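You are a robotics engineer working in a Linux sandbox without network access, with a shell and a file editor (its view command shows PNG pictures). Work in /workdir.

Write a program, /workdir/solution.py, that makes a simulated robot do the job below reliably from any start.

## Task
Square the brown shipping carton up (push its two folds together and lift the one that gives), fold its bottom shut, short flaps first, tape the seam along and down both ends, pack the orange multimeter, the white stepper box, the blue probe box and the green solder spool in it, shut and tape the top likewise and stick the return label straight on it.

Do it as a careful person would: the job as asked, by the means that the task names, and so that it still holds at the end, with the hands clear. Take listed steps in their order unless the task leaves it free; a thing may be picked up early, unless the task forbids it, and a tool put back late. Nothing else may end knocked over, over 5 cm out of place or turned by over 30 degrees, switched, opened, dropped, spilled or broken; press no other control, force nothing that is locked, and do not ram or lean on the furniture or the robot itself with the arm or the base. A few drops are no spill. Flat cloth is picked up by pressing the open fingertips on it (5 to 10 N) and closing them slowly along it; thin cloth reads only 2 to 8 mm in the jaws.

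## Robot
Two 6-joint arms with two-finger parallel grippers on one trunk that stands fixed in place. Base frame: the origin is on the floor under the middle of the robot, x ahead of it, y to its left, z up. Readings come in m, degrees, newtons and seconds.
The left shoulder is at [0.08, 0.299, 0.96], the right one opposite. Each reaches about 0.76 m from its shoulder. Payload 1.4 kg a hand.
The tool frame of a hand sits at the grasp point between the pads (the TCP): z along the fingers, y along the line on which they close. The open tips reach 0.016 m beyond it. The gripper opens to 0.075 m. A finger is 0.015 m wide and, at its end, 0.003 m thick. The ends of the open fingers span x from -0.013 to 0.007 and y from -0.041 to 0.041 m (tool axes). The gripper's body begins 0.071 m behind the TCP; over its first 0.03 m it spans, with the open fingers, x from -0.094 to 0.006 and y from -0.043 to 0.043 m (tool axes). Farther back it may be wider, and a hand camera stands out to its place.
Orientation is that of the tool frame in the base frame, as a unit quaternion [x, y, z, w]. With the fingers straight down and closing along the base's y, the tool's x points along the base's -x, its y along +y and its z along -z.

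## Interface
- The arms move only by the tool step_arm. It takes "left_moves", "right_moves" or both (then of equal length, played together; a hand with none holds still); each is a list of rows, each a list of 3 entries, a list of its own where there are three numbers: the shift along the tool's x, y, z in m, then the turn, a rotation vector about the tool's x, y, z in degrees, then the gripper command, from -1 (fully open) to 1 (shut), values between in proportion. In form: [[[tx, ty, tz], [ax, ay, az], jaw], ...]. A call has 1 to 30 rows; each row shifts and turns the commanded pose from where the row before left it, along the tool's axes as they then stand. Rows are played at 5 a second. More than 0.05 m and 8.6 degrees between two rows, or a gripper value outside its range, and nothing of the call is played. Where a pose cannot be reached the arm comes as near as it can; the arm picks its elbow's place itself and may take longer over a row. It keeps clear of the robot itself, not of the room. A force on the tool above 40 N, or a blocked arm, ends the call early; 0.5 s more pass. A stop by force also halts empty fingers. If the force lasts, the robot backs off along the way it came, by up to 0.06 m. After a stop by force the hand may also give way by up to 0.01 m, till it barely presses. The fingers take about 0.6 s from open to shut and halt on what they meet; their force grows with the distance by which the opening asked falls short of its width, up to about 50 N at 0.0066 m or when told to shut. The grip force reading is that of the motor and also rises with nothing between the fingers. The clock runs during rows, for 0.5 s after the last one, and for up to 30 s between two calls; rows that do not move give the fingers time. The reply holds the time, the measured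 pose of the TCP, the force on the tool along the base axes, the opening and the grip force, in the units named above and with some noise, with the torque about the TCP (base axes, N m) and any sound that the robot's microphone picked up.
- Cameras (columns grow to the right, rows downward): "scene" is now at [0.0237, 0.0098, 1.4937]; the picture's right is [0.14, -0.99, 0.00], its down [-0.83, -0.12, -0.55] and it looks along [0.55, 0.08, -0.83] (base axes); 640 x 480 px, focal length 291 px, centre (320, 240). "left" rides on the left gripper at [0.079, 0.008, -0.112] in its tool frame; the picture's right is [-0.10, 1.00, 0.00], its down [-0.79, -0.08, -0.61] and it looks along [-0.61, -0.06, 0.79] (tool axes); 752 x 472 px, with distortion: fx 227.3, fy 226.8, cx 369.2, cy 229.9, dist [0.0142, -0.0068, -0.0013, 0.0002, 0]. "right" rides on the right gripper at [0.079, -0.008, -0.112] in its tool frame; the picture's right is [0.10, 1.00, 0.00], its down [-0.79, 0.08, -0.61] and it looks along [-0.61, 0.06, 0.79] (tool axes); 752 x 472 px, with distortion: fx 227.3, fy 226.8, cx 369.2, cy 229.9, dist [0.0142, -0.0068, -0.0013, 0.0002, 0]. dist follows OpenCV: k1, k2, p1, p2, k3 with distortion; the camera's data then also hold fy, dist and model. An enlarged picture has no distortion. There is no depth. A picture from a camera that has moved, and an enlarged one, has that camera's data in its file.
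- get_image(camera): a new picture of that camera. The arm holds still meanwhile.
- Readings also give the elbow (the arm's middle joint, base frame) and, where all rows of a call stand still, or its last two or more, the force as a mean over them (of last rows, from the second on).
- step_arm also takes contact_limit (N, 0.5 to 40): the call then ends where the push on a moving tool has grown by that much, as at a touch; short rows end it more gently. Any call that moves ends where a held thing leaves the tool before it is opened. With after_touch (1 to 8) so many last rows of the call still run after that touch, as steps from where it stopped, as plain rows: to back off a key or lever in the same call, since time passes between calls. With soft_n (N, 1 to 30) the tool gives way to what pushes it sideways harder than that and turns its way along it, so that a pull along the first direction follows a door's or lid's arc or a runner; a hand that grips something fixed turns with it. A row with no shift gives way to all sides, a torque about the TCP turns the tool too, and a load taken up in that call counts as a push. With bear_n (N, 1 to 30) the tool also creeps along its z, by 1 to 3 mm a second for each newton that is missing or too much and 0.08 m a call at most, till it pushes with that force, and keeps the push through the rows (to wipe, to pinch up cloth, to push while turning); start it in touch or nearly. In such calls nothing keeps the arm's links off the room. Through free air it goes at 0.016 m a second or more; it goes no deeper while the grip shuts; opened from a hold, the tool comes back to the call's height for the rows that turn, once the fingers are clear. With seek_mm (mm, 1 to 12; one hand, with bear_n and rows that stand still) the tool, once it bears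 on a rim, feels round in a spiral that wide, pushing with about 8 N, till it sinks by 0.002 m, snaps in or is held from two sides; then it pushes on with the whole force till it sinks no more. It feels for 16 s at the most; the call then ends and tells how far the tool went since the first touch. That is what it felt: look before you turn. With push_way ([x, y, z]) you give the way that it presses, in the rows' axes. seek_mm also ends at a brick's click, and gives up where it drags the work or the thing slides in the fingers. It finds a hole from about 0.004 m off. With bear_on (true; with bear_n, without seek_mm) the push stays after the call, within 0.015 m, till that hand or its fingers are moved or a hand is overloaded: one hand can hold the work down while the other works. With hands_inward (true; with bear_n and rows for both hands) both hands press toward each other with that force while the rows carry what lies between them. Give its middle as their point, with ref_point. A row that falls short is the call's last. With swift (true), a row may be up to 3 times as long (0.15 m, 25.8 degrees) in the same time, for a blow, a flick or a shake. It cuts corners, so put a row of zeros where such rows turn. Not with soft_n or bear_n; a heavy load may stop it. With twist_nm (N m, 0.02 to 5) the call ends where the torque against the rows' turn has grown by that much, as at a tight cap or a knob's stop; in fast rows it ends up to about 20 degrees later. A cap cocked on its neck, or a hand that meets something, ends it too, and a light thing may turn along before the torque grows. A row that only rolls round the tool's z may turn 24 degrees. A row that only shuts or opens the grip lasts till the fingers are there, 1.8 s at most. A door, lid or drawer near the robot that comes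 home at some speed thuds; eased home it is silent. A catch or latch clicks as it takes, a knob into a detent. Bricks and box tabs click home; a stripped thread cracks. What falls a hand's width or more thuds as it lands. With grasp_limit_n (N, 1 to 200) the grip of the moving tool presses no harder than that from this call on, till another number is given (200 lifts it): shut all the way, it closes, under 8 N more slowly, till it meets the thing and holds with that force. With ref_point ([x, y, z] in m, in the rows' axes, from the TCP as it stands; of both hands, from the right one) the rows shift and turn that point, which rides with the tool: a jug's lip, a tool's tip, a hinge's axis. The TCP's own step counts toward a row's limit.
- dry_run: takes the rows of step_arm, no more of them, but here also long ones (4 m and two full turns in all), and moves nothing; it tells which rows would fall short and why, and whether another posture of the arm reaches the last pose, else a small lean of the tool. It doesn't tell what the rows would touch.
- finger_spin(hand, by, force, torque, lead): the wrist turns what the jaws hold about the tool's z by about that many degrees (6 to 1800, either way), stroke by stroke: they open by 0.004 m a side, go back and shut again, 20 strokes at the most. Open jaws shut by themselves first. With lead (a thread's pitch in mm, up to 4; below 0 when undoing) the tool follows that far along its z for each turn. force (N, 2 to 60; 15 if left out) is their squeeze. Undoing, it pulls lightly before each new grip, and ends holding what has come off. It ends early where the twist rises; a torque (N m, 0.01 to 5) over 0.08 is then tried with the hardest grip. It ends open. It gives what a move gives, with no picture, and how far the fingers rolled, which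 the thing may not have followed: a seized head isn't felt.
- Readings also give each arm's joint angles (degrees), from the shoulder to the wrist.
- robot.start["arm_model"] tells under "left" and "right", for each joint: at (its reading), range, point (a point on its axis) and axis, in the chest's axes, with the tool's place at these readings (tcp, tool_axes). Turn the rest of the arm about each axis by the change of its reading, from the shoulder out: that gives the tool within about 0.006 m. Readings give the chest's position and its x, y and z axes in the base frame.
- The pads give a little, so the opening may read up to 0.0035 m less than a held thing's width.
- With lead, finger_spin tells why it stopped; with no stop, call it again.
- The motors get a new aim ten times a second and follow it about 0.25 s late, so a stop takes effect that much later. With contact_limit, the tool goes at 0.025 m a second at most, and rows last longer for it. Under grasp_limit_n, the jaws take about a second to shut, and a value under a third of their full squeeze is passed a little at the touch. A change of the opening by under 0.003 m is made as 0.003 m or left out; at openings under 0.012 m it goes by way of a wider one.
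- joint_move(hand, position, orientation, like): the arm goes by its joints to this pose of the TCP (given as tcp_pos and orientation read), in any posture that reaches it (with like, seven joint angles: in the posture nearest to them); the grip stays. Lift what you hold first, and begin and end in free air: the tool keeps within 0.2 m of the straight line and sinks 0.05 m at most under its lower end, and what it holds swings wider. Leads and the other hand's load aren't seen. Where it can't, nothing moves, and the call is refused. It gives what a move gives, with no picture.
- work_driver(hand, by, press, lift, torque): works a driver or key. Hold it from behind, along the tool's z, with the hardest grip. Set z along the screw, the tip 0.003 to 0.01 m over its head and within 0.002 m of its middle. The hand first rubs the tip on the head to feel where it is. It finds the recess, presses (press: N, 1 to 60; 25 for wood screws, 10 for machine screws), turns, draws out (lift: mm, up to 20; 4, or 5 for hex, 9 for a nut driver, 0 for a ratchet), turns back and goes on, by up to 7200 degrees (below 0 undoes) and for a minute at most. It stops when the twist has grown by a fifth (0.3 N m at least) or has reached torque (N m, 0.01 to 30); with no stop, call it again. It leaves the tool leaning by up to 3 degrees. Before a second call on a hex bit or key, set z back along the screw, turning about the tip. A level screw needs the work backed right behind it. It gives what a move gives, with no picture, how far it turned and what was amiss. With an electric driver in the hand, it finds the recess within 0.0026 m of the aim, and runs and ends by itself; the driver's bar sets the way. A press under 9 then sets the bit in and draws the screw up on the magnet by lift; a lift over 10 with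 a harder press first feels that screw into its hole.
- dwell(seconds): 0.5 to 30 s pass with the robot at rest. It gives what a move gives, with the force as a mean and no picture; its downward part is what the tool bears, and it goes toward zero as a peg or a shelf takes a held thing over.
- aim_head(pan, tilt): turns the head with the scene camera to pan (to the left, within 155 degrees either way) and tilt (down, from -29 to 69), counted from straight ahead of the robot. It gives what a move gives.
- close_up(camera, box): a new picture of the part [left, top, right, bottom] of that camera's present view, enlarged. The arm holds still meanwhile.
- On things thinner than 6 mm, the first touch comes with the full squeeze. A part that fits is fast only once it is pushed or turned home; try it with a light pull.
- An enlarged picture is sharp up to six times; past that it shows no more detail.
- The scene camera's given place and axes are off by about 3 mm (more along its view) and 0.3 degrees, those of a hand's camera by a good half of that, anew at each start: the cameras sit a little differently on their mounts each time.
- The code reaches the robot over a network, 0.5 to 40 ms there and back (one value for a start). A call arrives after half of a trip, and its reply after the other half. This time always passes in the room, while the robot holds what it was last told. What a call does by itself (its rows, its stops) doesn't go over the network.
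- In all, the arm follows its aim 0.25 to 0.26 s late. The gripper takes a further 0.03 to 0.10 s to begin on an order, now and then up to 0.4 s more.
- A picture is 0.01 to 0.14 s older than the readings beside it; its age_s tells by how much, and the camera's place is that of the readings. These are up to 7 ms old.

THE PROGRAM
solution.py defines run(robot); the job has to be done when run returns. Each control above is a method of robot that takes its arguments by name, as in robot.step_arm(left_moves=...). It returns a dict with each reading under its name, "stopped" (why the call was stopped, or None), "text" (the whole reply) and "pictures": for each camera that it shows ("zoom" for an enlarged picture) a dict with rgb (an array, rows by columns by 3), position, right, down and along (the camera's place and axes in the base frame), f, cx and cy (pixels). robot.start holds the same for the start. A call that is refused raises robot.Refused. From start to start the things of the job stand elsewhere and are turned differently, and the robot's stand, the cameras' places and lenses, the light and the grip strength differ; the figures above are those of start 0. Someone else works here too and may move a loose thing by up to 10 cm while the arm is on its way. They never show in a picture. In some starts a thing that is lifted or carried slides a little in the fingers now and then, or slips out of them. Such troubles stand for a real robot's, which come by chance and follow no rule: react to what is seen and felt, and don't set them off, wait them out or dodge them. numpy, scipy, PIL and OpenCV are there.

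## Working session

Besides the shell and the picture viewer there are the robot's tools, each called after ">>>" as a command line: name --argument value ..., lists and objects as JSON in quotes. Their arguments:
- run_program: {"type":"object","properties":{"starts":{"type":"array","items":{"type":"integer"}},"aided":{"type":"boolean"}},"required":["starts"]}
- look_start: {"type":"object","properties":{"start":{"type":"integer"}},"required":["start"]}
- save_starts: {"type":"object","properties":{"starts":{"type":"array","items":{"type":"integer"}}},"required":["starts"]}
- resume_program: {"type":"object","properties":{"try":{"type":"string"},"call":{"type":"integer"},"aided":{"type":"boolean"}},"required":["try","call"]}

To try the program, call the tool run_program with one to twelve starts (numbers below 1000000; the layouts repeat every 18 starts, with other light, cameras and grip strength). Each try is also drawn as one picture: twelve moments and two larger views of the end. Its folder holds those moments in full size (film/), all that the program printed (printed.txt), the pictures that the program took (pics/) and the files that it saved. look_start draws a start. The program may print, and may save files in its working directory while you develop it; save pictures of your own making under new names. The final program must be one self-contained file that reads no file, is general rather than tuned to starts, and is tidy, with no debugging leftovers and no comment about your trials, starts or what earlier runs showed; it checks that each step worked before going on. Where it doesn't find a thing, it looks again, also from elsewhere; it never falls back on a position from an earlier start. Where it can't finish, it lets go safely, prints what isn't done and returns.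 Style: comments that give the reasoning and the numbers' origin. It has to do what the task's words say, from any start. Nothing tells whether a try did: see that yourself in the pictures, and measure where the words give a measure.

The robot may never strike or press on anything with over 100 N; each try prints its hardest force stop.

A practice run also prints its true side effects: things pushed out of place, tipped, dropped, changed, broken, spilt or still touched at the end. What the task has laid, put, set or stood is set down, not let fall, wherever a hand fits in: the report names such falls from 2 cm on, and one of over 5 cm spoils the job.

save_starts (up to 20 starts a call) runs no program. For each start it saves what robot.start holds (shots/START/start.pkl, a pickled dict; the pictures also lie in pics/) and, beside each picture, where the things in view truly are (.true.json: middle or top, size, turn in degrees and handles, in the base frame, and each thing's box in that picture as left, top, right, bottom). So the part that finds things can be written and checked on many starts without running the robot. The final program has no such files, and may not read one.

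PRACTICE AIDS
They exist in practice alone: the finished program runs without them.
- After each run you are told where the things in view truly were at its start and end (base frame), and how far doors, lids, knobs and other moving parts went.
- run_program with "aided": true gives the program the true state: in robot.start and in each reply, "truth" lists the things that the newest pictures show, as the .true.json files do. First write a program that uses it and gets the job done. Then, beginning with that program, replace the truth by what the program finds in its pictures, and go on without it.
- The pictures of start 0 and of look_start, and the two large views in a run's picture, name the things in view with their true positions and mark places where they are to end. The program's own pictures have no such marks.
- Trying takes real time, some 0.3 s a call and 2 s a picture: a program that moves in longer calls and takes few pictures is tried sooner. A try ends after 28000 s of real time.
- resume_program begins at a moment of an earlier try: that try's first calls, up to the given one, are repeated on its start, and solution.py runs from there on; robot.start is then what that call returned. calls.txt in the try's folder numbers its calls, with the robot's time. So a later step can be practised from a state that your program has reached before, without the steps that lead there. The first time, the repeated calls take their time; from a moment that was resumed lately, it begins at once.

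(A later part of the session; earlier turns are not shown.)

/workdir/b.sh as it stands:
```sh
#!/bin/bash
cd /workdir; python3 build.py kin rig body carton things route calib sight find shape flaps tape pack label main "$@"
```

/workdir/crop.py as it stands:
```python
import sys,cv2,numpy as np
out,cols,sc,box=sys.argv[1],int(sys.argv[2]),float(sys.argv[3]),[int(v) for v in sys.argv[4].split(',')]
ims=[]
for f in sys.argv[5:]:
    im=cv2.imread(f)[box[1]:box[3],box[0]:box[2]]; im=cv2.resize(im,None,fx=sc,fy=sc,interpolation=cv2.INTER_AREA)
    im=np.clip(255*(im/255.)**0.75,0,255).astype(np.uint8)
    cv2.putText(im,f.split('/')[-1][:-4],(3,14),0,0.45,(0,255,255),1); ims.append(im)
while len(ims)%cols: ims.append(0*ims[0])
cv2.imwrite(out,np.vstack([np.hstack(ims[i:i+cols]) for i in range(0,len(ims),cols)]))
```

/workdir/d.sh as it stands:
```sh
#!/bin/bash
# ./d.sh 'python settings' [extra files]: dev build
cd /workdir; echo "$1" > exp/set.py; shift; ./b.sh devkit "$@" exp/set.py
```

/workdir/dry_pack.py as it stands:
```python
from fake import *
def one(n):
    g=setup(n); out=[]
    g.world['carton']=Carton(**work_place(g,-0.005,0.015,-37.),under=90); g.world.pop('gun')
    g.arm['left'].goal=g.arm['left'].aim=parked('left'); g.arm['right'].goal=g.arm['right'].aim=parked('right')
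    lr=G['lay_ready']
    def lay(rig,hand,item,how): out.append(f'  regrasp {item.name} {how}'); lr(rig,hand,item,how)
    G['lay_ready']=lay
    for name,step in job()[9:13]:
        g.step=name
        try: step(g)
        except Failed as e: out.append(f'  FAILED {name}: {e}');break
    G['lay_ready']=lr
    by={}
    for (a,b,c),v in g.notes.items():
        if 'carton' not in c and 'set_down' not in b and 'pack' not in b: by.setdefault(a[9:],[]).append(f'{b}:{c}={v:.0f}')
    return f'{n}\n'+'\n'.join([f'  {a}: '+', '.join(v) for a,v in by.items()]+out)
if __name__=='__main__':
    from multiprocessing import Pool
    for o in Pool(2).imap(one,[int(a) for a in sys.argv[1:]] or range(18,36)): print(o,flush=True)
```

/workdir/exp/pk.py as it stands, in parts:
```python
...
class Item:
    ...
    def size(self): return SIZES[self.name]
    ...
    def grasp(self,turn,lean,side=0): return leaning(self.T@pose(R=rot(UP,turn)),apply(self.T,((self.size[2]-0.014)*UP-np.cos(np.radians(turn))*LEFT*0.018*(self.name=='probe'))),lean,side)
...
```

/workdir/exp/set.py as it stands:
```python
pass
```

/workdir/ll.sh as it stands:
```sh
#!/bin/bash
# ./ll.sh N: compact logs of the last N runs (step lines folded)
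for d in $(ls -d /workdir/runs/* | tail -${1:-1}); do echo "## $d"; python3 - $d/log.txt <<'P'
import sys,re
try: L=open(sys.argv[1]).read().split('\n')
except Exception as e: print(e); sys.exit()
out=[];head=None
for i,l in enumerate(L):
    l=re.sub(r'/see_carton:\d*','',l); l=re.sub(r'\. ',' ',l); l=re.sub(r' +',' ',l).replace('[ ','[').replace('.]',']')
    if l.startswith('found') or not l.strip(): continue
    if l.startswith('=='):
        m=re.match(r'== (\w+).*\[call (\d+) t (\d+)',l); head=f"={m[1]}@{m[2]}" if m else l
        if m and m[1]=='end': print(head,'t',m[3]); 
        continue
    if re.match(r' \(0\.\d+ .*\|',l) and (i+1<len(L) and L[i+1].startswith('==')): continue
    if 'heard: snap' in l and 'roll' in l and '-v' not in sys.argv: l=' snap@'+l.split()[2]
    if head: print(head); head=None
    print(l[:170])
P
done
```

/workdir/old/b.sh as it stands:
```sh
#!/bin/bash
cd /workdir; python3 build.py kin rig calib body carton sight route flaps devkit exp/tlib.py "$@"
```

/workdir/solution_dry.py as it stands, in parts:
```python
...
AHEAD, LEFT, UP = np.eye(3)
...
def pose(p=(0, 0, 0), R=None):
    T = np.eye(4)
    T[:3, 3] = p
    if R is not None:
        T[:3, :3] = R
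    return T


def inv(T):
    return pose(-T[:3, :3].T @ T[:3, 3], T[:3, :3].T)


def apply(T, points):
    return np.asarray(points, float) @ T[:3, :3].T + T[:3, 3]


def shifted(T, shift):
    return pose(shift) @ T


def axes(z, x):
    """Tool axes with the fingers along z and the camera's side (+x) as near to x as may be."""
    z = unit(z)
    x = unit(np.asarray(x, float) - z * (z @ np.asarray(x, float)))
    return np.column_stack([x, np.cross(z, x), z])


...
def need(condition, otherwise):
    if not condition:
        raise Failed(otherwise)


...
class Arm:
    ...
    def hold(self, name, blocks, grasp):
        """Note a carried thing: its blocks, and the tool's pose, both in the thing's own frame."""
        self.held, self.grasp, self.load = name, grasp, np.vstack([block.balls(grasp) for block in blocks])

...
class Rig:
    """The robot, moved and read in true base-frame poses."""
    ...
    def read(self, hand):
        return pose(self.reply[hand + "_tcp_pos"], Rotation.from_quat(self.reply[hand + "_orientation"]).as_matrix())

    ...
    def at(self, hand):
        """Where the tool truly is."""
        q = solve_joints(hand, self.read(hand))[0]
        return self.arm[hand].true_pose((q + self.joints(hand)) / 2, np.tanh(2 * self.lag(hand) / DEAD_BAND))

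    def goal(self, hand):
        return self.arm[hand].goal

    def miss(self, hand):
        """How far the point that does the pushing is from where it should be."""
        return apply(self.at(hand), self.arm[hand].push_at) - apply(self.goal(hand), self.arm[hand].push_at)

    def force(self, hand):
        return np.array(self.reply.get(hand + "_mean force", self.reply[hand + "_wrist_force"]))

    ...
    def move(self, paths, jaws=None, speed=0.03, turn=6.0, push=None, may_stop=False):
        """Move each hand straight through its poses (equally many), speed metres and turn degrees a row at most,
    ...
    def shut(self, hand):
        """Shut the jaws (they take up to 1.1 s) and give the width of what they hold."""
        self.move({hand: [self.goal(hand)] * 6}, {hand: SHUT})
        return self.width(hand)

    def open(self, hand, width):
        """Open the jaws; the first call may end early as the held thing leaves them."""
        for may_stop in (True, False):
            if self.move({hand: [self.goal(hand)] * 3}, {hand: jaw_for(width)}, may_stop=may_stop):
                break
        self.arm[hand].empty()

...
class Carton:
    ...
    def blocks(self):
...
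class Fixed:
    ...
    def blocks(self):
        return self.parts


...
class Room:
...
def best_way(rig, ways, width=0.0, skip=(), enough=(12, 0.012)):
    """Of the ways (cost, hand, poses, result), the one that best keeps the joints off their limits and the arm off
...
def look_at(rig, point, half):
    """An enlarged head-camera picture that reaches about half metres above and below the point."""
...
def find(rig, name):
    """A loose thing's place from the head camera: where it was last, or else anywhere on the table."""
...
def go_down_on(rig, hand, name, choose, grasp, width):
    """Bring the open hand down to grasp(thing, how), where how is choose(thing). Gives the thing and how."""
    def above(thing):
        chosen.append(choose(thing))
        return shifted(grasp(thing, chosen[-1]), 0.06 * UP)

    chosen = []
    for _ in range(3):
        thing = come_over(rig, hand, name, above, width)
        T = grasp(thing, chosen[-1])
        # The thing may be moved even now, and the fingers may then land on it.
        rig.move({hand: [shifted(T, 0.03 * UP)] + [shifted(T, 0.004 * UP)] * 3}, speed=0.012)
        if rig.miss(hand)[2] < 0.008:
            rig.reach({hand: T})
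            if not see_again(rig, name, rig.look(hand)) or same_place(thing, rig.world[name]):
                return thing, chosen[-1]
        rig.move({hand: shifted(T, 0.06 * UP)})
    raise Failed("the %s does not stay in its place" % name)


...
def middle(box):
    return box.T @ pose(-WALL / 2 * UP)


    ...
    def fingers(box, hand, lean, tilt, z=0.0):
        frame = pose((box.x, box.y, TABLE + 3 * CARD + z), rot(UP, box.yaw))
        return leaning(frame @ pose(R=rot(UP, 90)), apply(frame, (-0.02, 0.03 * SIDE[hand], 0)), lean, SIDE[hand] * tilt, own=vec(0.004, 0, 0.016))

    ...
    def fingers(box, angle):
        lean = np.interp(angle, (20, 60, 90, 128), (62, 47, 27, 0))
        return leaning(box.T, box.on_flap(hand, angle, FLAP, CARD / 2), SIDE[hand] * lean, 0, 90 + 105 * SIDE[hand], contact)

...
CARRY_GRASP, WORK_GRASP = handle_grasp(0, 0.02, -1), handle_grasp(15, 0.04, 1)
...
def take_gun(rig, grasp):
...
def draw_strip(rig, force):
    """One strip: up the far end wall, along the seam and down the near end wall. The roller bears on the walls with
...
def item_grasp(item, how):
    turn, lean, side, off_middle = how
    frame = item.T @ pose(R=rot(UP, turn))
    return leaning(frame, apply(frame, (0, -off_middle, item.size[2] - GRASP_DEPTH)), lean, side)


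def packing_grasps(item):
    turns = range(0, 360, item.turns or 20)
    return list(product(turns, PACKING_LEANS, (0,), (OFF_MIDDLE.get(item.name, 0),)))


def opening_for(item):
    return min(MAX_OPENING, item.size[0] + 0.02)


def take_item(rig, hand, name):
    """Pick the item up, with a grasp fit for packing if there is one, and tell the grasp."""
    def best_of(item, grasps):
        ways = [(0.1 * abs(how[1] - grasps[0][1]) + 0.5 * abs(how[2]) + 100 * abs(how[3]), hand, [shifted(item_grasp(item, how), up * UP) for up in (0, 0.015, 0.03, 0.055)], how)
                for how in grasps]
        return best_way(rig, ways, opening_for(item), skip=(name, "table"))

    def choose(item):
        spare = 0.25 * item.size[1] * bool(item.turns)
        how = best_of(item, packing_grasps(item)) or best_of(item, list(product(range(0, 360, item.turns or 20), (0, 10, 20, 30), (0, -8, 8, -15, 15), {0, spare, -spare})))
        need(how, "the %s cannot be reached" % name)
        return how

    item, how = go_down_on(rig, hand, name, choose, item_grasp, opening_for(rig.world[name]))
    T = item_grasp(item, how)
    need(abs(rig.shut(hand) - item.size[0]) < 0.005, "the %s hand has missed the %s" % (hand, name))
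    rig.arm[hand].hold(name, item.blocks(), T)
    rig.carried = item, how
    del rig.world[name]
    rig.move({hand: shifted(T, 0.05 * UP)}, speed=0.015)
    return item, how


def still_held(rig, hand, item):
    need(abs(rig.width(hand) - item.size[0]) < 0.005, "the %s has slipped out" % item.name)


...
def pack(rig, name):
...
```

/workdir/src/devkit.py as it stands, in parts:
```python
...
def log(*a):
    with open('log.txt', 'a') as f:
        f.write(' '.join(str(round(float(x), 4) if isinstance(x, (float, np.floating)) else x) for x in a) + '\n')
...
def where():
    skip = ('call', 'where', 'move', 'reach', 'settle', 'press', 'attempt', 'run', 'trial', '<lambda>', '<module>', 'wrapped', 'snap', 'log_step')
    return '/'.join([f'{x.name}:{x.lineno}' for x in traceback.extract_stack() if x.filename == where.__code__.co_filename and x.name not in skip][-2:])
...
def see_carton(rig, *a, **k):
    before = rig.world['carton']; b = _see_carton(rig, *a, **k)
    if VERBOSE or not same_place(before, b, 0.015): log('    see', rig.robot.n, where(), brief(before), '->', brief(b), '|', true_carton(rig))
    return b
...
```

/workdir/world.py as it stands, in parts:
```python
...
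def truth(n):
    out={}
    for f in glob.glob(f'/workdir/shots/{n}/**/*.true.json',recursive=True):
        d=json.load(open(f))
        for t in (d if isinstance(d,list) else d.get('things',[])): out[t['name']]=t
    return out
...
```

View /workdir/pics/m.png

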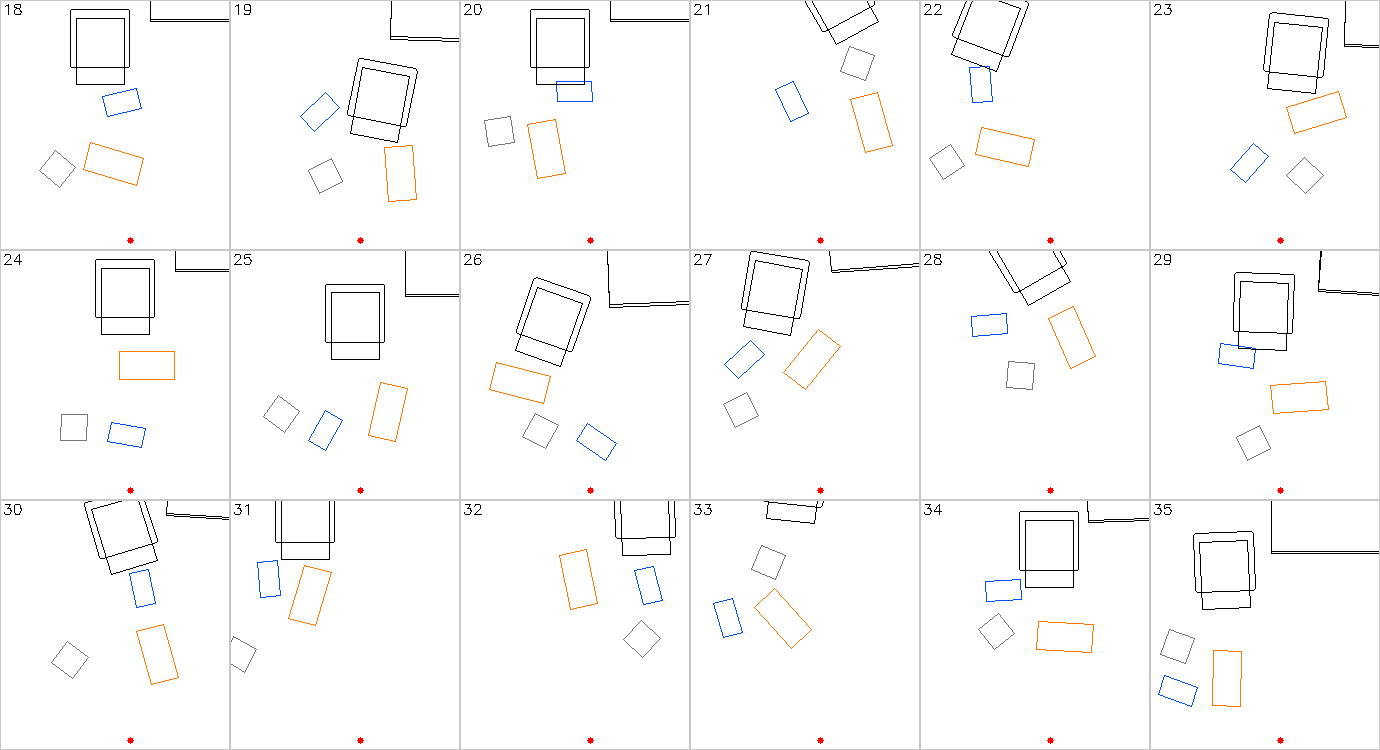

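```bash
cd /workdir && cat > sub.py <<'E'
def sub(f,a,b,n=1):
    s=open(f).read(); assert s.count(a)>=1,(f,a); assert n!=1 or s.count(a)==1,(f,a,s.count(a)); open(f,'w').write(s.replace(a,b))
def between(f,a,b,new):
    s=open(f).read(); i=s.index(a); j=s.index(b,i) if b else len(s); open(f,'w').write(s[:i]+new+s[j:])
E
python3 - <<'E'
from sub import *
sub('src/kin.py','''def axes(z, x):''','''def backed(T, distance):
    """The tool drawn back along its fingers."""
    return T @ pose(-distance * UP)


def axes(z, x):''')
sub('src/find.py','return shifted(grasp(thing, chosen[-1]), 0.06 * UP)','return backed(grasp(thing, chosen[-1]), 0.06)')
sub('src/find.py','[shifted(T, 0.03 * UP)] + [shifted(T, 0.004 * UP)] * 3','[backed(T, 0.03)] + [backed(T, 0.004)] * 3')
sub('src/find.py','rig.move({hand: shifted(T, 0.06 * UP)})','rig.move({hand: backed(T, 0.06)})')
between('src/pack.py','def take_item','def still_held','''def lifting(T):
    return [shifted(backed(T, back), 0.008 * UP) for back in (0, 0.02, 0.04, 0.065)]


def take_item(rig, hand, name):
    """Pick the item up, with a grasp fit for packing if there is one, and tell the grasp."""
    def best_of(item, grasps):
        ways = [(0.1 * abs(how[1] - grasps[0][1]) + 0.5 * abs(how[2]) + 100 * abs(how[3]), hand, [item_grasp(item, how), *lifting(item_grasp(item, how))], how)
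                for how in grasps]
        return best_way(rig, ways, opening_for(item), skip=(name, "table"))

    def choose(item):
        spare = 0.25 * item.size[1] * bool(item.turns)
        others = product(range(0, 360, item.turns or 20), (0, 10, 20, 30, 40, -20, -30), (0, -8, 8, -15, 15), {0, spare, -spare})
        how = best_of(item, packing_grasps(item)) or best_of(item, list(others))
        need(how, "the %s cannot be reached" % name)
        return how

    item, how = go_down_on(rig, hand, name, choose, item_grasp, opening_for(rig.world[name]))
    T = item_grasp(item, how)
    need(abs(rig.shut(hand) - item.size[0]) < 0.005, "the %s hand has missed the %s" % (hand, name))
    rig.arm[hand].hold(name, item.blocks(), T)
    rig.carried = item, how
    del rig.world[name]
    rig.move({hand: lifting(T)}, speed=0.015)
    return item, how


''')
sub('src/pack.py','''    rig.move({hand: shifted(T, 0.06 * UP)})
''','''    rig.move({hand: backed(T, 0.06)})
''')
E
grep -n "def come_over" -A8 fake.py; OUT=solution_dry.py ./b.sh; time OMP_NUM_THREADS=1 OPENBLAS_NUM_THREADS=1 python3 dry_pack.py 20 22 29 34 30 19 23 26 2>&1 | cut -c1-200
```

```text
53:def come_over(rig,hand,name,above,width):
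54-    rig.target=None;th=rig.world[name];travel(rig,hand,above(th),jaw_for(width));rig.target=name;return th
55-_slide=G['slide']
56-def slide(rig,hand,place):
57-    box=rig.world['carton']
58-    for sh in (0.25,0.5,0.75):
59-        for name,th in rig.world.items():
60-            if name not in('carton','table'): rig.rec('slide-'+name,1000*apart(between(box,place,sh),th.blocks()),4)
61-    return _slide(rig,hand,place)
20
  probe box: lay_ready1943/travel742:l feeder=-2
  regrasp probe box (180, -30, -8, 0.0175)
22
  regrasp probe box (180, 40, 0, 0)
29
  regrasp probe box (180, 0, 8, 0.0175)
34
  regrasp stepper box (90, 0, 0, 0)
  regrasp probe box (180, 0, 0, 0)
30
  regrasp probe box (0, 30, 0, 0)
19
  regrasp multimeter (0, 20, 0, 0)
  regrasp stepper box (90, 0, 0, 0)
  regrasp probe box (180, 20, 0, -0.0175)
23
  regrasp multimeter (0, -20, 8, 0.0275)
26
  regrasp multimeter (0, 0, 8, 0)
real	1m46.364s
user	3m20.929s
sys	0m0.236s
```

```bash
cd /workdir && ./d.sh 'FROM, UNTIL, TRIES, VERBOSE = None, 17, 3, False; watch_held()'
```

```text
(no output)
```

>>> run_program --starts '[27,28,29,30]' --aided true

```text
start 27: the program ran to its end; ended at 2119 s after 1145 calls; force stops 0; side effects: none; picture: runs/116_start27/film.png
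truly, at the start (base frame, m): brown shipping carton middle [0.466, 0.131, 0.742], turned -87.0 degrees; orange multimeter middle [0.481, 0.316, 0.755], turned -129.0 degrees; brown shipping carton inside top [0.426, 0.129, 0.818], turned -87.0 degrees; white stepper box middle [0.38, 0.458, 0.759], turned 117.0 degrees; blue probe box middle [0.481, 0.451, 0.752], turned -137.0 degrees; green solder spool middle [0.48, -0.396, 0.754], turned -18.0 degrees; return label middle [0.604, 0.394, 0.815], turned -100.0 degrees; brown shipping carton back bottom flap middle [0.389, -0.023, 0.751], turned to 0.0 degrees (shut 90.0, open 0.0); white sleeve middle [0.399, 0.612, 0.762], turned 90.0 degrees; white sleeve middle [0.399, 0.638, 0.762], turned 90.0 degrees; white sleeve middle [0.399, 0.586, 0.762], turned 90.0 degrees; white sleeve middle [0.399, 0.664, 0.762], turned 90.0 degrees; brown shipping carton front bottom flap middle [0.382, 0.127, 0.742], turned to 0.0 degrees (shut 90.0, open 0.0); red thumb nut middle [0.358, 0.734, 0.746], turned -90.0 degrees; brown shipping carton back wall middle [0.473, -0.019, 0.751], turned to 178.0 degrees (shut 90.0, open 0.0); brown shipping carton left bottom flap middle [0.384, 0.162, 0.748], turned to 0.0 degrees (shut 90.0, open 0.0)
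truly, at the end (base frame, m): brown shipping carton middle [0.42, 0.094, 0.787], turned -36.0 degrees; brown shipping carton inside top [0.375, 0.032, 0.748], turned -36.0 degrees; return label middle [0.401, 0.056, 0.836], turned -125.0 degrees; white sleeve middle [0.399, 0.586, 0.762], turned 90.0 degrees; white sleeve middle [0.399, 0.612, 0.762], turned 90.0 degrees; white sleeve middle [0.399, 0.638, 0.762], turned 90.0 degrees; digit tube middle [0.457, -0.565, 0.778], turned -104.0 degrees; digit tube middle [0.457, -0.519, 0.778], turned -82.0 degrees; white sleeve middle [0.399, 0.664, 0.762], turned 90.0 degrees; digit tube middle [0.457, -0.611, 0.778], turned -65.0 degrees; ball castor middle [0.444, 0.625, 0.765], turned -90.0 degrees; red thumb nut middle [0.358, 0.734, 0.746], turned -90.0 degrees; digit tube middle [0.509, -0.565, 0.778], turned -78.0 degrees; digit tube middle [0.509, -0.519, 0.778], turned -95.0 degrees; digit tube middle [0.509, -0.611, 0.778], turned -118.0 degrees; tube rack middle [0.483, -0.565, 0.748], turned -90.0 degrees
truly, parts that move: brown shipping carton back bottom flap turns from 90 (shut) to 0 (open) degrees: 0 at the start, -8.6 to 90.3 on the way, 90 at the end; brown shipping carton front bottom flap turns from 90 (shut) to 0 (open) degrees: 0 at the start, -10.6 to 90.3 on the way, 90 at the end; brown shipping carton back wall turns from 90 (shut) to 0 (open) degrees: 178 at the start, 45 to 178 on the way, 92.6 at the end; brown shipping carton left bottom flap turns from 90 (shut) to 0 (open) degrees: 0 at the start, 0 to 128.8 on the way, 89.7 at the end; brown shipping carton left wall turns from 90 (shut) to 0 (open) degrees: 2 at the start, 2 to 135 on the way, 87.4 at the end; brown shipping carton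 back top flap turns from 90 (shut) to 0 (open) degrees: 0 at the start, -2.4 to 90.3 on the way, 90.3 at the end; brown shipping carton left top flap turns from 90 (shut) to 0 (open) degrees: 0 at the start, 0 to 114.9 on the way, 90 at the end; brown shipping carton front top flap turns from 90 (shut) to 0 (open) degrees: 0 at the start, -9.2 to 90.3 on the way, 90.3 at the end
the strip of tape is not whole
mishap: the roller has missed the top
mishap: stopped in row 7 (right hand): the held thing left the tool; the commanded pose is now the measured one
the label is 0.0 degrees off the seam

start 28: the program ran to its end; ended at 1793 s after 998 calls; force stops 1, the hardest at 40 N; side effects: none; picture: runs/116_start28/film.png
truly, at the start (base frame, m): orange multimeter middle [0.525, 0.256, 0.755], turned -66.0 degrees; brown shipping carton inside top [0.476, 0.056, 0.818], turned -89.0 degrees; white stepper box middle [0.449, 0.359, 0.759], turned -94.0 degrees; blue probe box middle [0.55, 0.421, 0.752], turned -175.0 degrees; green solder spool middle [0.468, -0.459, 0.754], turned -151.0 degrees; return label middle [0.671, 0.334, 0.815], turned -60.0 degrees; brown shipping carton back bottom flap middle [0.435, -0.095, 0.751], turned to 0.0 degrees (shut 90.0, open 0.0); brown shipping carton front bottom flap middle [0.431, 0.055, 0.742], turned to 0.0 degrees (shut 90.0, open 0.0); brown shipping carton right bottom flap middle [0.44, -0.13, 0.744], turned to -0.0 degrees (shut 90.0, open 0.0); brown shipping carton left bottom flap middle [0.434, 0.09, 0.748], turned to 0.0 degrees (shut 90.0, open 0.0); brown shipping carton back wall middle [0.519, -0.093, 0.751], turned to 178.0 degrees (shut 90.0, open 0.0); brown shipping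 carton left wall middle [0.514, 0.092, 0.748], turned to 2.0 degrees (shut 90.0, open 0.0); brown shipping carton back top flap middle [0.603, -0.091, 0.751], turned to 0.0 degrees (shut 90.0, open 0.0); brown shipping carton front top flap middle [0.599, 0.059, 0.742], turned to 0.0 degrees (shut 90.0, open 0.0); brown shipping carton left top flap middle [0.594, 0.094, 0.748], turned to 0.0 degrees (shut 90.0, open 0.0); white sleeve middle [0.449, 0.536, 0.762], turned 90.0 degrees
truly, at the end (base frame, m): brown shipping carton middle [0.509, 0.043, 0.787], turned -36.0 degrees; return label middle [0.49, 0.006, 0.835], turned -126.0 degrees; white sleeve middle [0.449, 0.562, 0.762], turned 90.0 degrees; white sleeve middle [0.449, 0.536, 0.762], turned 90.0 degrees; white sleeve middle [0.449, 0.588, 0.762], turned 90.0 degrees; white sleeve middle [0.449, 0.614, 0.762], turned 90.0 degrees; digit tube middle [0.507, -0.569, 0.778], turned -82.0 degrees; red thumb nut middle [0.408, 0.684, 0.746], turned -90.0 degrees; digit tube middle [0.507, -0.615, 0.778], turned -104.0 degrees; ball castor middle [0.494, 0.575, 0.765], turned -90.0 degrees; digit tube middle [0.507, -0.661, 0.778], turned -65.0 degrees; red thumb nut middle [0.408, 0.74, 0.746], turned -90.0 degrees; red thumb nut middle [0.459, 0.684, 0.746], turned -90.0 degrees; digit tube middle [0.559, -0.569, 0.778], turned -95.0 degrees; digit tube middle [0.559, -0.615, 0.778], turned -78.0 degrees; tube rack middle [0.533, -0.615, 0.748], turned -90.0 degrees
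truly, parts that move: brown shipping carton back bottom flap turns from 90 (shut) to 0 (open) degrees: 0 at the start, -11.8 to 90.3 on the way, 90 at the end; brown shipping carton front bottom flap turns from 90 (shut) to 0 (open) degrees: 0 at the start, -15.1 to 90.3 on the way, 90 at the end; brown shipping carton right bottom flap turns from 90 (shut) to 0 (open) degrees: -0 at the start, -0 to 130.2 on the way, 89.7 at the end; brown shipping carton left bottom flap turns from 90 (shut) to 0 (open) degrees: 0 at the start, 0 to 129.6 on the way, 89.7 at the end; brown shipping carton back wall turns from 90 (shut) to 0 (open) degrees: 178 at the start, 45 to 178 on the way, 92.5 at the end; brown shipping carton left wall turns from 90 (shut) to 0 (open) degrees: 2 at the start, 2 to 135 on the way, 87.5 at the end; brown shipping carton back top flap turns from 90 (shut) to 0 (open) degrees: 0 at the start, -2.1 to 90.3 on the way, 90.3 at the end; brown shipping carton front top flap turns from 90 (shut) to 0 (open) degrees: 0 at the start, -8.9 to 90.3 on the way, 90.3 at the end
the label is 0.0 degrees off the seam

start 29: the program ran to its end; ended at 1828 s after 993 calls; force stops 1, the hardest at 40 N; side effects: none; picture: runs/116_start29/film.png
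truly, at the start (base frame, m): brown shipping carton middle [0.391, 0.03, 0.742], turned -87.0 degrees; orange multimeter middle [0.405, 0.261, 0.755], turned 5.0 degrees; brown shipping carton inside top [0.351, 0.027, 0.818], turned -87.0 degrees; white stepper box middle [0.314, 0.353, 0.759], turned 26.0 degrees; blue probe box middle [0.488, 0.386, 0.752], turned -7.0 degrees; green solder spool middle [0.527, -0.418, 0.754], turned -54.0 degrees; return label middle [0.568, 0.333, 0.815], turned -92.0 degrees; white sleeve middle [0.349, 0.588, 0.762], turned 90.0 degrees; white sleeve middle [0.349, 0.562, 0.762], turned 90.0 degrees; white sleeve middle [0.349, 0.614, 0.762], turned 90.0 degrees; white sleeve middle [0.349, 0.536, 0.762], turned 90.0 degrees; brown shipping carton back bottom flap middle [0.316, -0.125, 0.751], turned to 0.0 degrees (shut 90.0, open 0.0); ball castor middle [0.394, 0.575, 0.765], turned -90.0 degrees; brown shipping carton front bottom flap middle [0.307, 0.025, 0.742], turned to 0.0 degrees (shut 90.0, open 0.0); red thumb nut middle [0.308, 0.684, 0.746], turned -90.0 degrees; brown shipping carton left bottom flap middle [0.309, 0.06, 0.748], turned to 0.0 degrees (shut 90.0, open 0.0)
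truly, at the end (base frame, m): brown shipping carton middle [0.478, 0.043, 0.787], turned -36.0 degrees; return label middle [0.452, 0.003, 0.835], turned -125.0 degrees; white sleeve middle [0.349, 0.562, 0.762], turned 90.0 degrees; white sleeve middle [0.349, 0.536, 0.762], turned 90.0 degrees; white sleeve middle [0.349, 0.588, 0.762], turned 90.0 degrees; digit tube middle [0.407, -0.569, 0.778], turned -82.0 degrees; white sleeve middle [0.349, 0.614, 0.762], turned 90.0 degrees; digit tube middle [0.407, -0.615, 0.778], turned -104.0 degrees; ball castor middle [0.394, 0.575, 0.765], turned -90.0 degrees; digit tube middle [0.407, -0.661, 0.778], turned -65.0 degrees; red thumb nut middle [0.308, 0.684, 0.746], turned -90.0 degrees; digit tube middle [0.459, -0.569, 0.778], turned -95.0 degrees; digit tube middle [0.459, -0.615, 0.778], turned -78.0 degrees; red thumb nut middle [0.359, 0.684, 0.746], turned -90.0 degrees; lithium cell middle [0.438, 0.575, 0.759], turned -90.0 degrees; digit tube middle [0.459, -0.661, 0.778], turned -118.0 degrees
truly, parts that move: brown shipping carton back bottom flap turns from 90 (shut) to 0 (open) degrees: 0 at the start, -11.3 to 90.3 on the way, 90 at the end; brown shipping carton front bottom flap turns from 90 (shut) to 0 (open) degrees: 0 at the start, -7.6 to 90.3 on the way, 90 at the end; brown shipping carton left bottom flap turns from 90 (shut) to 0 (open) degrees: 0 at the start, 0 to 128.6 on the way, 89.7 at the end; brown shipping carton back wall turns from 90 (shut) to 0 (open) degrees: 178 at the start, 45 to 178 on the way, 92.4 at the end; brown shipping carton left wall turns from 90 (shut) to 0 (open) degrees: 2 at the start, 2 to 135 on the way, 87.6 at the end; brown shipping carton back top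 flap turns from 90 (shut) to 0 (open) degrees: 0 at the start, -1.5 to 90.3 on the way, 90.2 at the end; brown shipping carton front top flap turns from 90 (shut) to 0 (open) degrees: 0 at the start, -8.9 to 90.3 on the way, 90.2 at the end; brown shipping carton left top flap turns from 90 (shut) to 0 (open) degrees: 0 at the start, 0 to 115.3 on the way, 89.9 at the end
the label is 0.0 degrees off the seam

start 30: the program ran to its end; ended at 1864 s after 1020 calls; force stops 0; side effects: none; picture: runs/116_start30/film.png
truly, at the start (base frame, m): orange multimeter middle [0.391, 0.245, 0.755], turned 106.0 degrees; brown shipping carton inside top [0.426, 0.04, 0.818], turned -109.0 degrees; white stepper box middle [0.38, 0.42, 0.759], turned -37.0 degrees; blue probe box middle [0.523, 0.275, 0.752], turned 102.0 degrees; green solder spool middle [0.546, -0.433, 0.754], turned -4.0 degrees; return label middle [0.63, 0.311, 0.815], turned -73.0 degrees; brown shipping carton back bottom flap middle [0.336, -0.087, 0.751], turned to 0.0 degrees (shut 90.0, open 0.0); brown shipping carton back wall middle [0.415, -0.115, 0.751], turned to 178.0 degrees (shut 90.0, open 0.0); brown shipping carton left bottom flap middle [0.4, 0.086, 0.748], turned to 0.0 degrees (shut 90.0, open 0.0); brown shipping carton front bottom flap middle [0.385, 0.054, 0.742], turned to 0.0 degrees (shut 90.0, open 0.0); brown shipping carton left wall middle [0.475, 0.06, 0.748], turned to 2.0 degrees (shut 90.0, open 0.0); brown shipping carton back top flap middle [0.494, -0.142, 0.751], turned to 0.0 degrees (shut 90.0, open 0.0); white sleeve middle [0.399, 0.536, 0.762], turned 90.0 degrees; brown shipping carton front top flap middle [0.543, 0.0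, 0.742], turned to 0.0 degrees (shut 90.0, open 0.0); label feeder middle [0.655, 0.319, 0.777], turned -73.0 degrees; brown shipping carton left top flap middle [0.551, 0.034, 0.748], turned to 0.0 degrees (shut 90.0, open 0.0)
truly, at the end (base frame, m): brown shipping carton middle [0.474, 0.059, 0.787], turned -36.0 degrees; return label middle [0.452, 0.014, 0.836], turned -127.0 degrees; white sleeve middle [0.399, 0.562, 0.762], turned 90.0 degrees; white sleeve middle [0.399, 0.588, 0.762], turned 90.0 degrees; white sleeve middle [0.399, 0.536, 0.762], turned 90.0 degrees; white sleeve middle [0.399, 0.614, 0.762], turned 90.0 degrees; digit tube middle [0.457, -0.569, 0.778], turned -82.0 degrees; red thumb nut middle [0.358, 0.684, 0.746], turned -90.0 degrees; ball castor middle [0.444, 0.575, 0.765], turned -90.0 degrees; digit tube middle [0.457, -0.615, 0.778], turned -104.0 degrees; digit tube middle [0.457, -0.661, 0.778], turned -65.0 degrees; red thumb nut middle [0.409, 0.684, 0.746], turned -90.0 degrees; red thumb nut middle [0.358, 0.74, 0.746], turned -90.0 degrees; digit tube middle [0.509, -0.569, 0.778], turned -95.0 degrees; lithium cell middle [0.488, 0.575, 0.759], turned -90.0 degrees; digit tube middle [0.509, -0.615, 0.778], turned -78.0 degrees
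truly, parts that move: brown shipping carton back bottom flap turns from 90 (shut) to 0 (open) degrees: 0 at the start, -8.2 to 90.3 on the way, 90 at the end; brown shipping carton back wall turns from 90 (shut) to 0 (open) degrees: 178 at the start, 45 to 178 on the way, 92.1 at the end; brown shipping carton left bottom flap turns from 90 (shut) to 0 (open) degrees: 0 at the start, 0 to 129.7 on the way, 89.7 at the end; brown shipping carton front bottom flap turns from 90 (shut) to 0 (open) degrees: 0 at the start, -12.4 to 90.3 on the way, 90 at the end; brown shipping carton left wall turns from 90 (shut) to 0 (open) degrees: 2 at the start, 2 to 135 on the way, 87.9 at the end; brown shipping carton back top flap turns from 90 (shut) to 0 (open) degrees: 0 at the start, -2 to 90.3 on the way, 90.2 at the end; brown shipping carton front top flap turns from 90 (shut) to 0 (open) degrees: 0 at the start, -7.2 to 90.3 on the way, 90.2 at the end; brown shipping carton left top flap turns from 90 (shut) to 0 (open) degrees: 0 at the start, 0 to 115.5 on the way, 89.9 at the end
the label is 0.0 degrees off the seam
```

```bash
cd /workdir; ./ll.sh 4 | grep -v "held \(multi\|stepper\|probe\|spool\)" | cut -c1-150; for s in 27 28 29 30; do ls runs/116_start$s/s_*step17.png; done > /tmp/l; python3 crop.py pics/m.png 4 0.55 0,0,640,480 $(cat /tmp/l)
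```

```text
## /workdir/runs/116_start27
=1@113
 see 164 square_up:1464 (0.486 -0.040 1.9) sk-6.0 lying f0 n0 -> (0.500 -0.044 4.4) sk-10.0 lying f0 n0 | [0.498, -0.029, 0.742] y-86 t0 
=3@186
 held gun 200 [-63 16 0] yaw -55.0 tilt 1 w 0.0219
=4@210
 see 226 crease_short:1619 (0.432 0.002 -0.3) sk-13.3 f0 n0 -> (0.418 0.006 -3.8) sk-2.5 f0 n0 | [0.339, 0.017, 0.861] y-94 t90 
=6@314
 held gun 345 [47 -11 5] yaw 136.0 tilt 91 w 0.0219
 snap@draw_strip:1853/roll:1819
 held gun 376 [42 -17 9] yaw -70.0 tilt 2 w 0.0219
 >> the strip of tape is not whole
 held gun 415 [46 -10 5] yaw 144.0 tilt 90 w 0.0219
 >> mishap: the roller has missed the top
 at mishap [425] l: p[0.368 0.024 0.923] miss[9 -7 1.1] F[1 0 11] w0.0498 r: p[0.497 -0.074 1.068] miss[-18.2 -25.9 -34.6] F[1 -0 -1] w0.0219
 [0.304, -0.023, 0.861] y-38 t90 BB=90 fB=90 LB=90 LW=87 RB=90 
 NOTE 430 clear_hands:2295/clear_hands:2167 heard: snap
 held gun 437 [39 -17 11] yaw -70.0 tilt 4 w 0.0219
 see 450 tape_seam:1861 (0.374 0.020 55.7) sk-2.4 f90 n90 -> (0.350 0.039 51.2) sk-2.4 f82 n90 | [0.297, -0.017, 0.861] y-39 t90 
 held gun 478 [48 -10 4] yaw 145.0 tilt 90 w 0.0219
 snap@draw_strip:1853/roll:1819
 held gun 513 [39 -17 7] yaw -70.0 tilt 0 w 0.0219
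=9@584
=10@658
=11@693
=12@749
 STOPPED call 788 pack:1994/take_item:1924 stopped in row 7 (right hand): the held thing left the tool; the commanded pose is now the measured one
 >> mishap: stopped in row 7 (right hand): the held thing left the tool; the commanded pose is now the measured one
 at mishap [788] l: p[0.234 0.556 1.064] miss[-6.2 -4.1 4.4] F[1 0 0] w0.0296 r: p[0.496 -0.382 0.836] miss[0 0 0] F[-0 1 0] w0.0
 [0.501, 0.036, 0.787] y-54 t90 
=15@954
 held gun 981 [48 -11 5] yaw 144.0 tilt 90 w 0.0219
 snap@draw_strip:1853/roll:1819
 held gun 1013 [40 -17 10] yaw -70.0 tilt 3 w 0.0219
=16@1025
 held label 1048 [-2 12 55] yaw -127.0 tilt 37 w 0.0002
 >> the label is 0.0 degrees off the seam
=17@1121
 held gun 1134 [-61 20 -4] yaw 1.0 tilt 1 w 0.0219
=end@1145 t 2119
## /workdir/runs/116_start28
=1@114
 STOPPED call 141 square_up:1427 stopped in row 3 (left hand): the force on the tool passed its limit at 40 N (the readings are from after the 
=3@187
 held gun 203 [-68 11 1] yaw 40.0 tilt 1 w 0.0216
=6@318
 held gun 348 [46 -20 6] yaw 141.0 tilt 90 w 0.0216
 snap@draw_strip:1853/roll:1819
 held gun 382 [50 -23 11] yaw -54.0 tilt 1 w 0.0216
=9@453
=10@528
=11@568
=12@626
=15@807
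 held gun 836 [43 -21 8] yaw 140.0 tilt 91 w 0.0216
 snap@draw_strip:1853/roll:1819
 held gun 870 [48 -25 10] yaw -54.0 tilt 1 w 0.0216
=16@881
 held label 903 [-10 9 65] yaw -126.0 tilt 37 w 0.0
 >> the label is 0.0 degrees off the seam
=17@976
 held gun 987 [-74 15 -7] yaw 9.0 tilt 1 w 0.0216
=end@998 t 1793
## /workdir/runs/116_start29
=1@113
 see 131 drag_flat:1400 (0.435 -0.020 -8.0) sk-87.6 lying f0 n0 -> (0.443 -0.021 -1.6) sk-87.7 lying f0 n0 | [0.451, 0.052, 0.742] y-91 t0 
 see 146 drag_flat:1400 (0.435 -0.020 -8.0) sk-87.7 lying f0 n0 -> (0.443 -0.021 -1.6) sk-87.6 lying f0 n0 | [0.451, 0.052, 0.742] y-91 t0 
 see 161 drag_flat:1400 (0.435 -0.020 -8.0) sk-87.6 lying f0 n0 -> (0.443 -0.021 -1.6) sk-87.7 lying f0 n0 | [0.451, 0.052, 0.742] y-91 t0 
 STOPPED call 174 square_up:1427 stopped in row 3 (right hand): the force on the tool passed its limit at 40 N (the readings are from after the
 see 198 square_up:1464 (0.442 -0.054 -3.7) sk-6.0 lying f0 n0 -> (0.458 -0.054 -2.1) sk-5.2 lying f0 n0 | [0.463, -0.049, 0.742] y-92 t0 
=3@221
 held gun 237 [-70 11 2] yaw 52.0 tilt 2 w 0.0218
=6@343
 held gun 371 [43 -17 3] yaw 137.0 tilt 91 w 0.0219
 snap@draw_strip:1853/roll:1819
 held gun 407 [47 -10 9] yaw 40.0 tilt 0 w 0.0219
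=9@476
=10@531
=11@567
=12@622
=14@756
 NOTE 782 let_go:1295/open:407 right hand out of reach, approached as far as the arm can: r
=15@798
 held gun 828 [43 -18 5] yaw 139.0 tilt 91 w 0.0219
 snap@draw_strip:1853/roll:1819
 held gun 863 [49 -11 10] yaw 40.0 tilt 0 w 0.0219
=16@873
 held label 897 [-2 8 61] yaw -124.0 tilt 36 w 0.0002
 >> the label is 0.0 degrees off the seam
=17@967
 held gun 983 [-67 14 -4] yaw 4.0 tilt 1 w 0.0218
=end@993 t 1827
## /workdir/runs/116_start30
=1@112
 see 129 drag_flat:1400 (0.495 -0.008 0.0) sk-86.7 lying f0 n0 -> (0.499 -0.015 -6.8) sk-86.6 lying f0 n0 | [0.513, 0.066, 0.742] y-96 t0 
 see 143 drag_flat:1400 (0.495 -0.008 0.0) sk-86.6 lying f0 n0 -> (0.499 -0.015 -6.4) sk-86.6 lying f0 n0 | [0.512, 0.066, 0.742] y-96 t0 
 see 193 square_up:1464 (0.494 -0.053 -5.0) sk-6.0 lying f0 n0 -> (0.512 -0.059 0.4) sk-11.0 lying f0 n0 | [0.516, -0.036, 0.742] y-90 t0 
=3@215
 held gun 232 [-59 26 3] yaw -55.0 tilt 1 w 0.0219
=4@242
 see 258 crease_short:1619 (0.434 0.004 0.2) sk-15.1 f0 n0 -> (0.416 0.011 -3.9) sk-2.3 f0 n0 | [0.342, 0.026, 0.861] y-94 t90 
=6@345
 held gun 373 [46 -10 12] yaw 137.0 tilt 90 w 0.0219
 snap@draw_strip:1853/roll:1819
 held gun 408 [54 -20 13] yaw 39.0 tilt 1 w 0.0219
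=9@479
=10@535
=11@569
=12@631
=15@822
 held gun 854 [47 -13 11] yaw 148.0 tilt 90 w 0.0219
 snap@draw_strip:1830/roll:1819
 NOTE 878 draw_strip:1848/roll:1819 heard: rip, snap, rip
 snap@draw_strip:1853/roll:1819
 held gun 888 [53 -21 11] yaw 38.0 tilt 1 w 0.0219
=16@897
 held label 920 [-6 13 60] yaw -127.0 tilt 36 w 0.0
 >> the label is 0.0 degrees off the seam
=17@993
 held gun 1009 [-67 25 -6] yaw -2.0 tilt 1 w 0.0219
=end@1020 t 1864
```

View /workdir/pics/m.png

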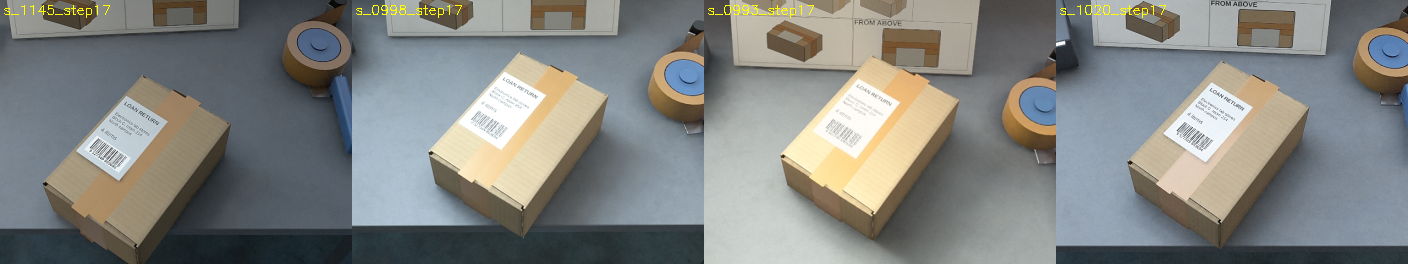

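```bash
cd /workdir && R=runs/116_start27; ls $R/*.png | sed 's/.*\///' | awk -F_ '$2>=300 && $2<=590' | tr '\n' ' '; grep -n "step\|==" $R/log.txt | sed -n 5,9p; sed -n '/== 5/,/== 8/p' $R/log.txt | grep "^ *(" ; ls $R/pics/*.png | sed 's/.*\///' | awk -F_ '$1>=280 && $1<=500' | tr '\n' ' '
```

```text
s_0314_step5.png s_0345_held_gun.png s_0346_heldhand_gun.png s_0376_held_gun.png s_0377_heldhand_gun.png s_0415_held_gun.png s_0416_heldhand_gun.png s_0426_mishap.png s_0427_mishap_left.png s_0428_mishap_right.png s_0437_held_gun.png s_0438_heldhand_gun.png s_0478_held_gun.png s_0479_heldhand_gun.png s_0513_held_gun.png s_0514_heldhand_gun.png s_0524_step6.png s_0563_step7.png s_0584_step8.png 8:== 3 lay the tape gun ready [call 186 t 280]
11:== 4 fold the bottom's short flaps [call 210 t 325]
14:== 5 crease the bottom's long flaps [call 271 t 465]
16:== 6 tape the bottom [call 314 t 547]
32:== 7 tip the carton over [call 524 t 981]
     (0.438 -0.030 55.9) sk-2.4 f56 n45 | [0.387, -0.089, 0.861] y-36 t90 
     (0.361 0.031 50.9) sk-2.4 f90 n90 | [0.307, -0.025, 0.861] y-39 t90 
     (0.468 -0.024 1.6) sk2.4 lying f0 n0 | [0.466, -0.02, 0.895] y-88 t180 
287_zoom.png 288_zoom.png 291_zoom.png 308_zoom.png 309_zoom.png 310_zoom.png 311_zoom.png 312_zoom.png 316_zoom.png 327_zoom.png 330_zoom.png 342_zoom.png 354_zoom.png 355_zoom.png 356_zoom.png 357_zoom.png 358_zoom.png 364_right.png 370_right.png 376_zoom.png 388_zoom.png 389_right.png 421_zoom.png 422_right.png 433_zoom.png 438_right.png 444_right.png 451_zoom.png 462_zoom.png 463_right.png 474_zoom.png 475_left.png 476_right.png 486_zoom.png 487_right.png 497_zoom.png 498_zoom.png 499_zoom.png 
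```

```bash
cd /workdir && R=runs/116_start27; python3 crop.py pics/m.png 4 0.55 0,0,640,480 $R/s_0314_step5.png $R/s_0345_held_gun.png $R/s_0376_held_gun.png $R/pics/433_zoom.png $R/pics/451_zoom.png $R/s_0415_held_gun.png $R/s_0426_mishap.png $R/s_0524_step6.png
```

```text
(no output)
```

View /workdir/pics/m.png

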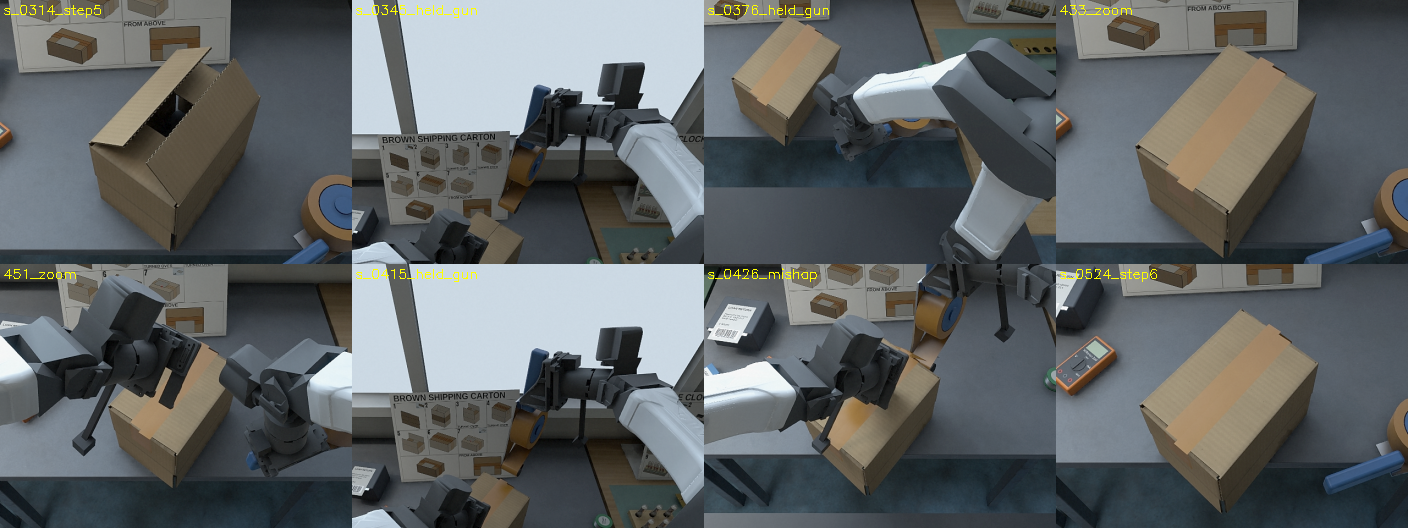

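```bash
cd /workdir && cat >> src/devkit.py <<'E'
def slides(*names):
    """true carton travel along its own axes after each move made by these functions"""
    plain = Rig.move; first = []
    def wrapped(self, paths, *a, **k):
        ok = plain(self, paths, *a, **k)
        w = where()
        if any(n in w.split('/')[-1] for n in names) and not any(x.name == 'settle' for x in traceback.extract_stack()):
            look_at(self, middle(self.world['carton'])[:3, 3], 0.3)
            t = self.robot.truth['brown shipping carton']; C = self.world['carton'].T; R = C[:3, :3].T
            first.append(np.array(t['centre']))
            log('   ', w.split('/')[0][-4:], 'box', (1000 * R @ (first[-1] - first[0]))[:2].round(0), t['yaw'], *[f"{h[0]}:{(1000*apply(inv(C) @ self.at(h), self.arm[h].push_at)).round(0)} m{(R@self.miss(h)*1000).round(0)} F{(R@self.force(h)).round(0)}" for h in paths], self.heard[-22:])
        return ok
    Rig.move = wrapped
E
cat > exp/one.py <<'E'
def tape_seam(rig):
    see_carton(rig, "far", "near"); take_gun(rig, WORK_GRASP)
    rig.move({"right": shifted(rig.goal("right"), 0.14 * UP)}, speed=0.02)
    log('whole', draw_strip(rig, 7.0))
E
./d.sh 'FROM, UNTIL, TRIES, VERBOSE = ("116_start27","6"), 6, 1, False; slides("roll","hold_flaps_astride")' exp/one.py
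```

```text
(no output)
```

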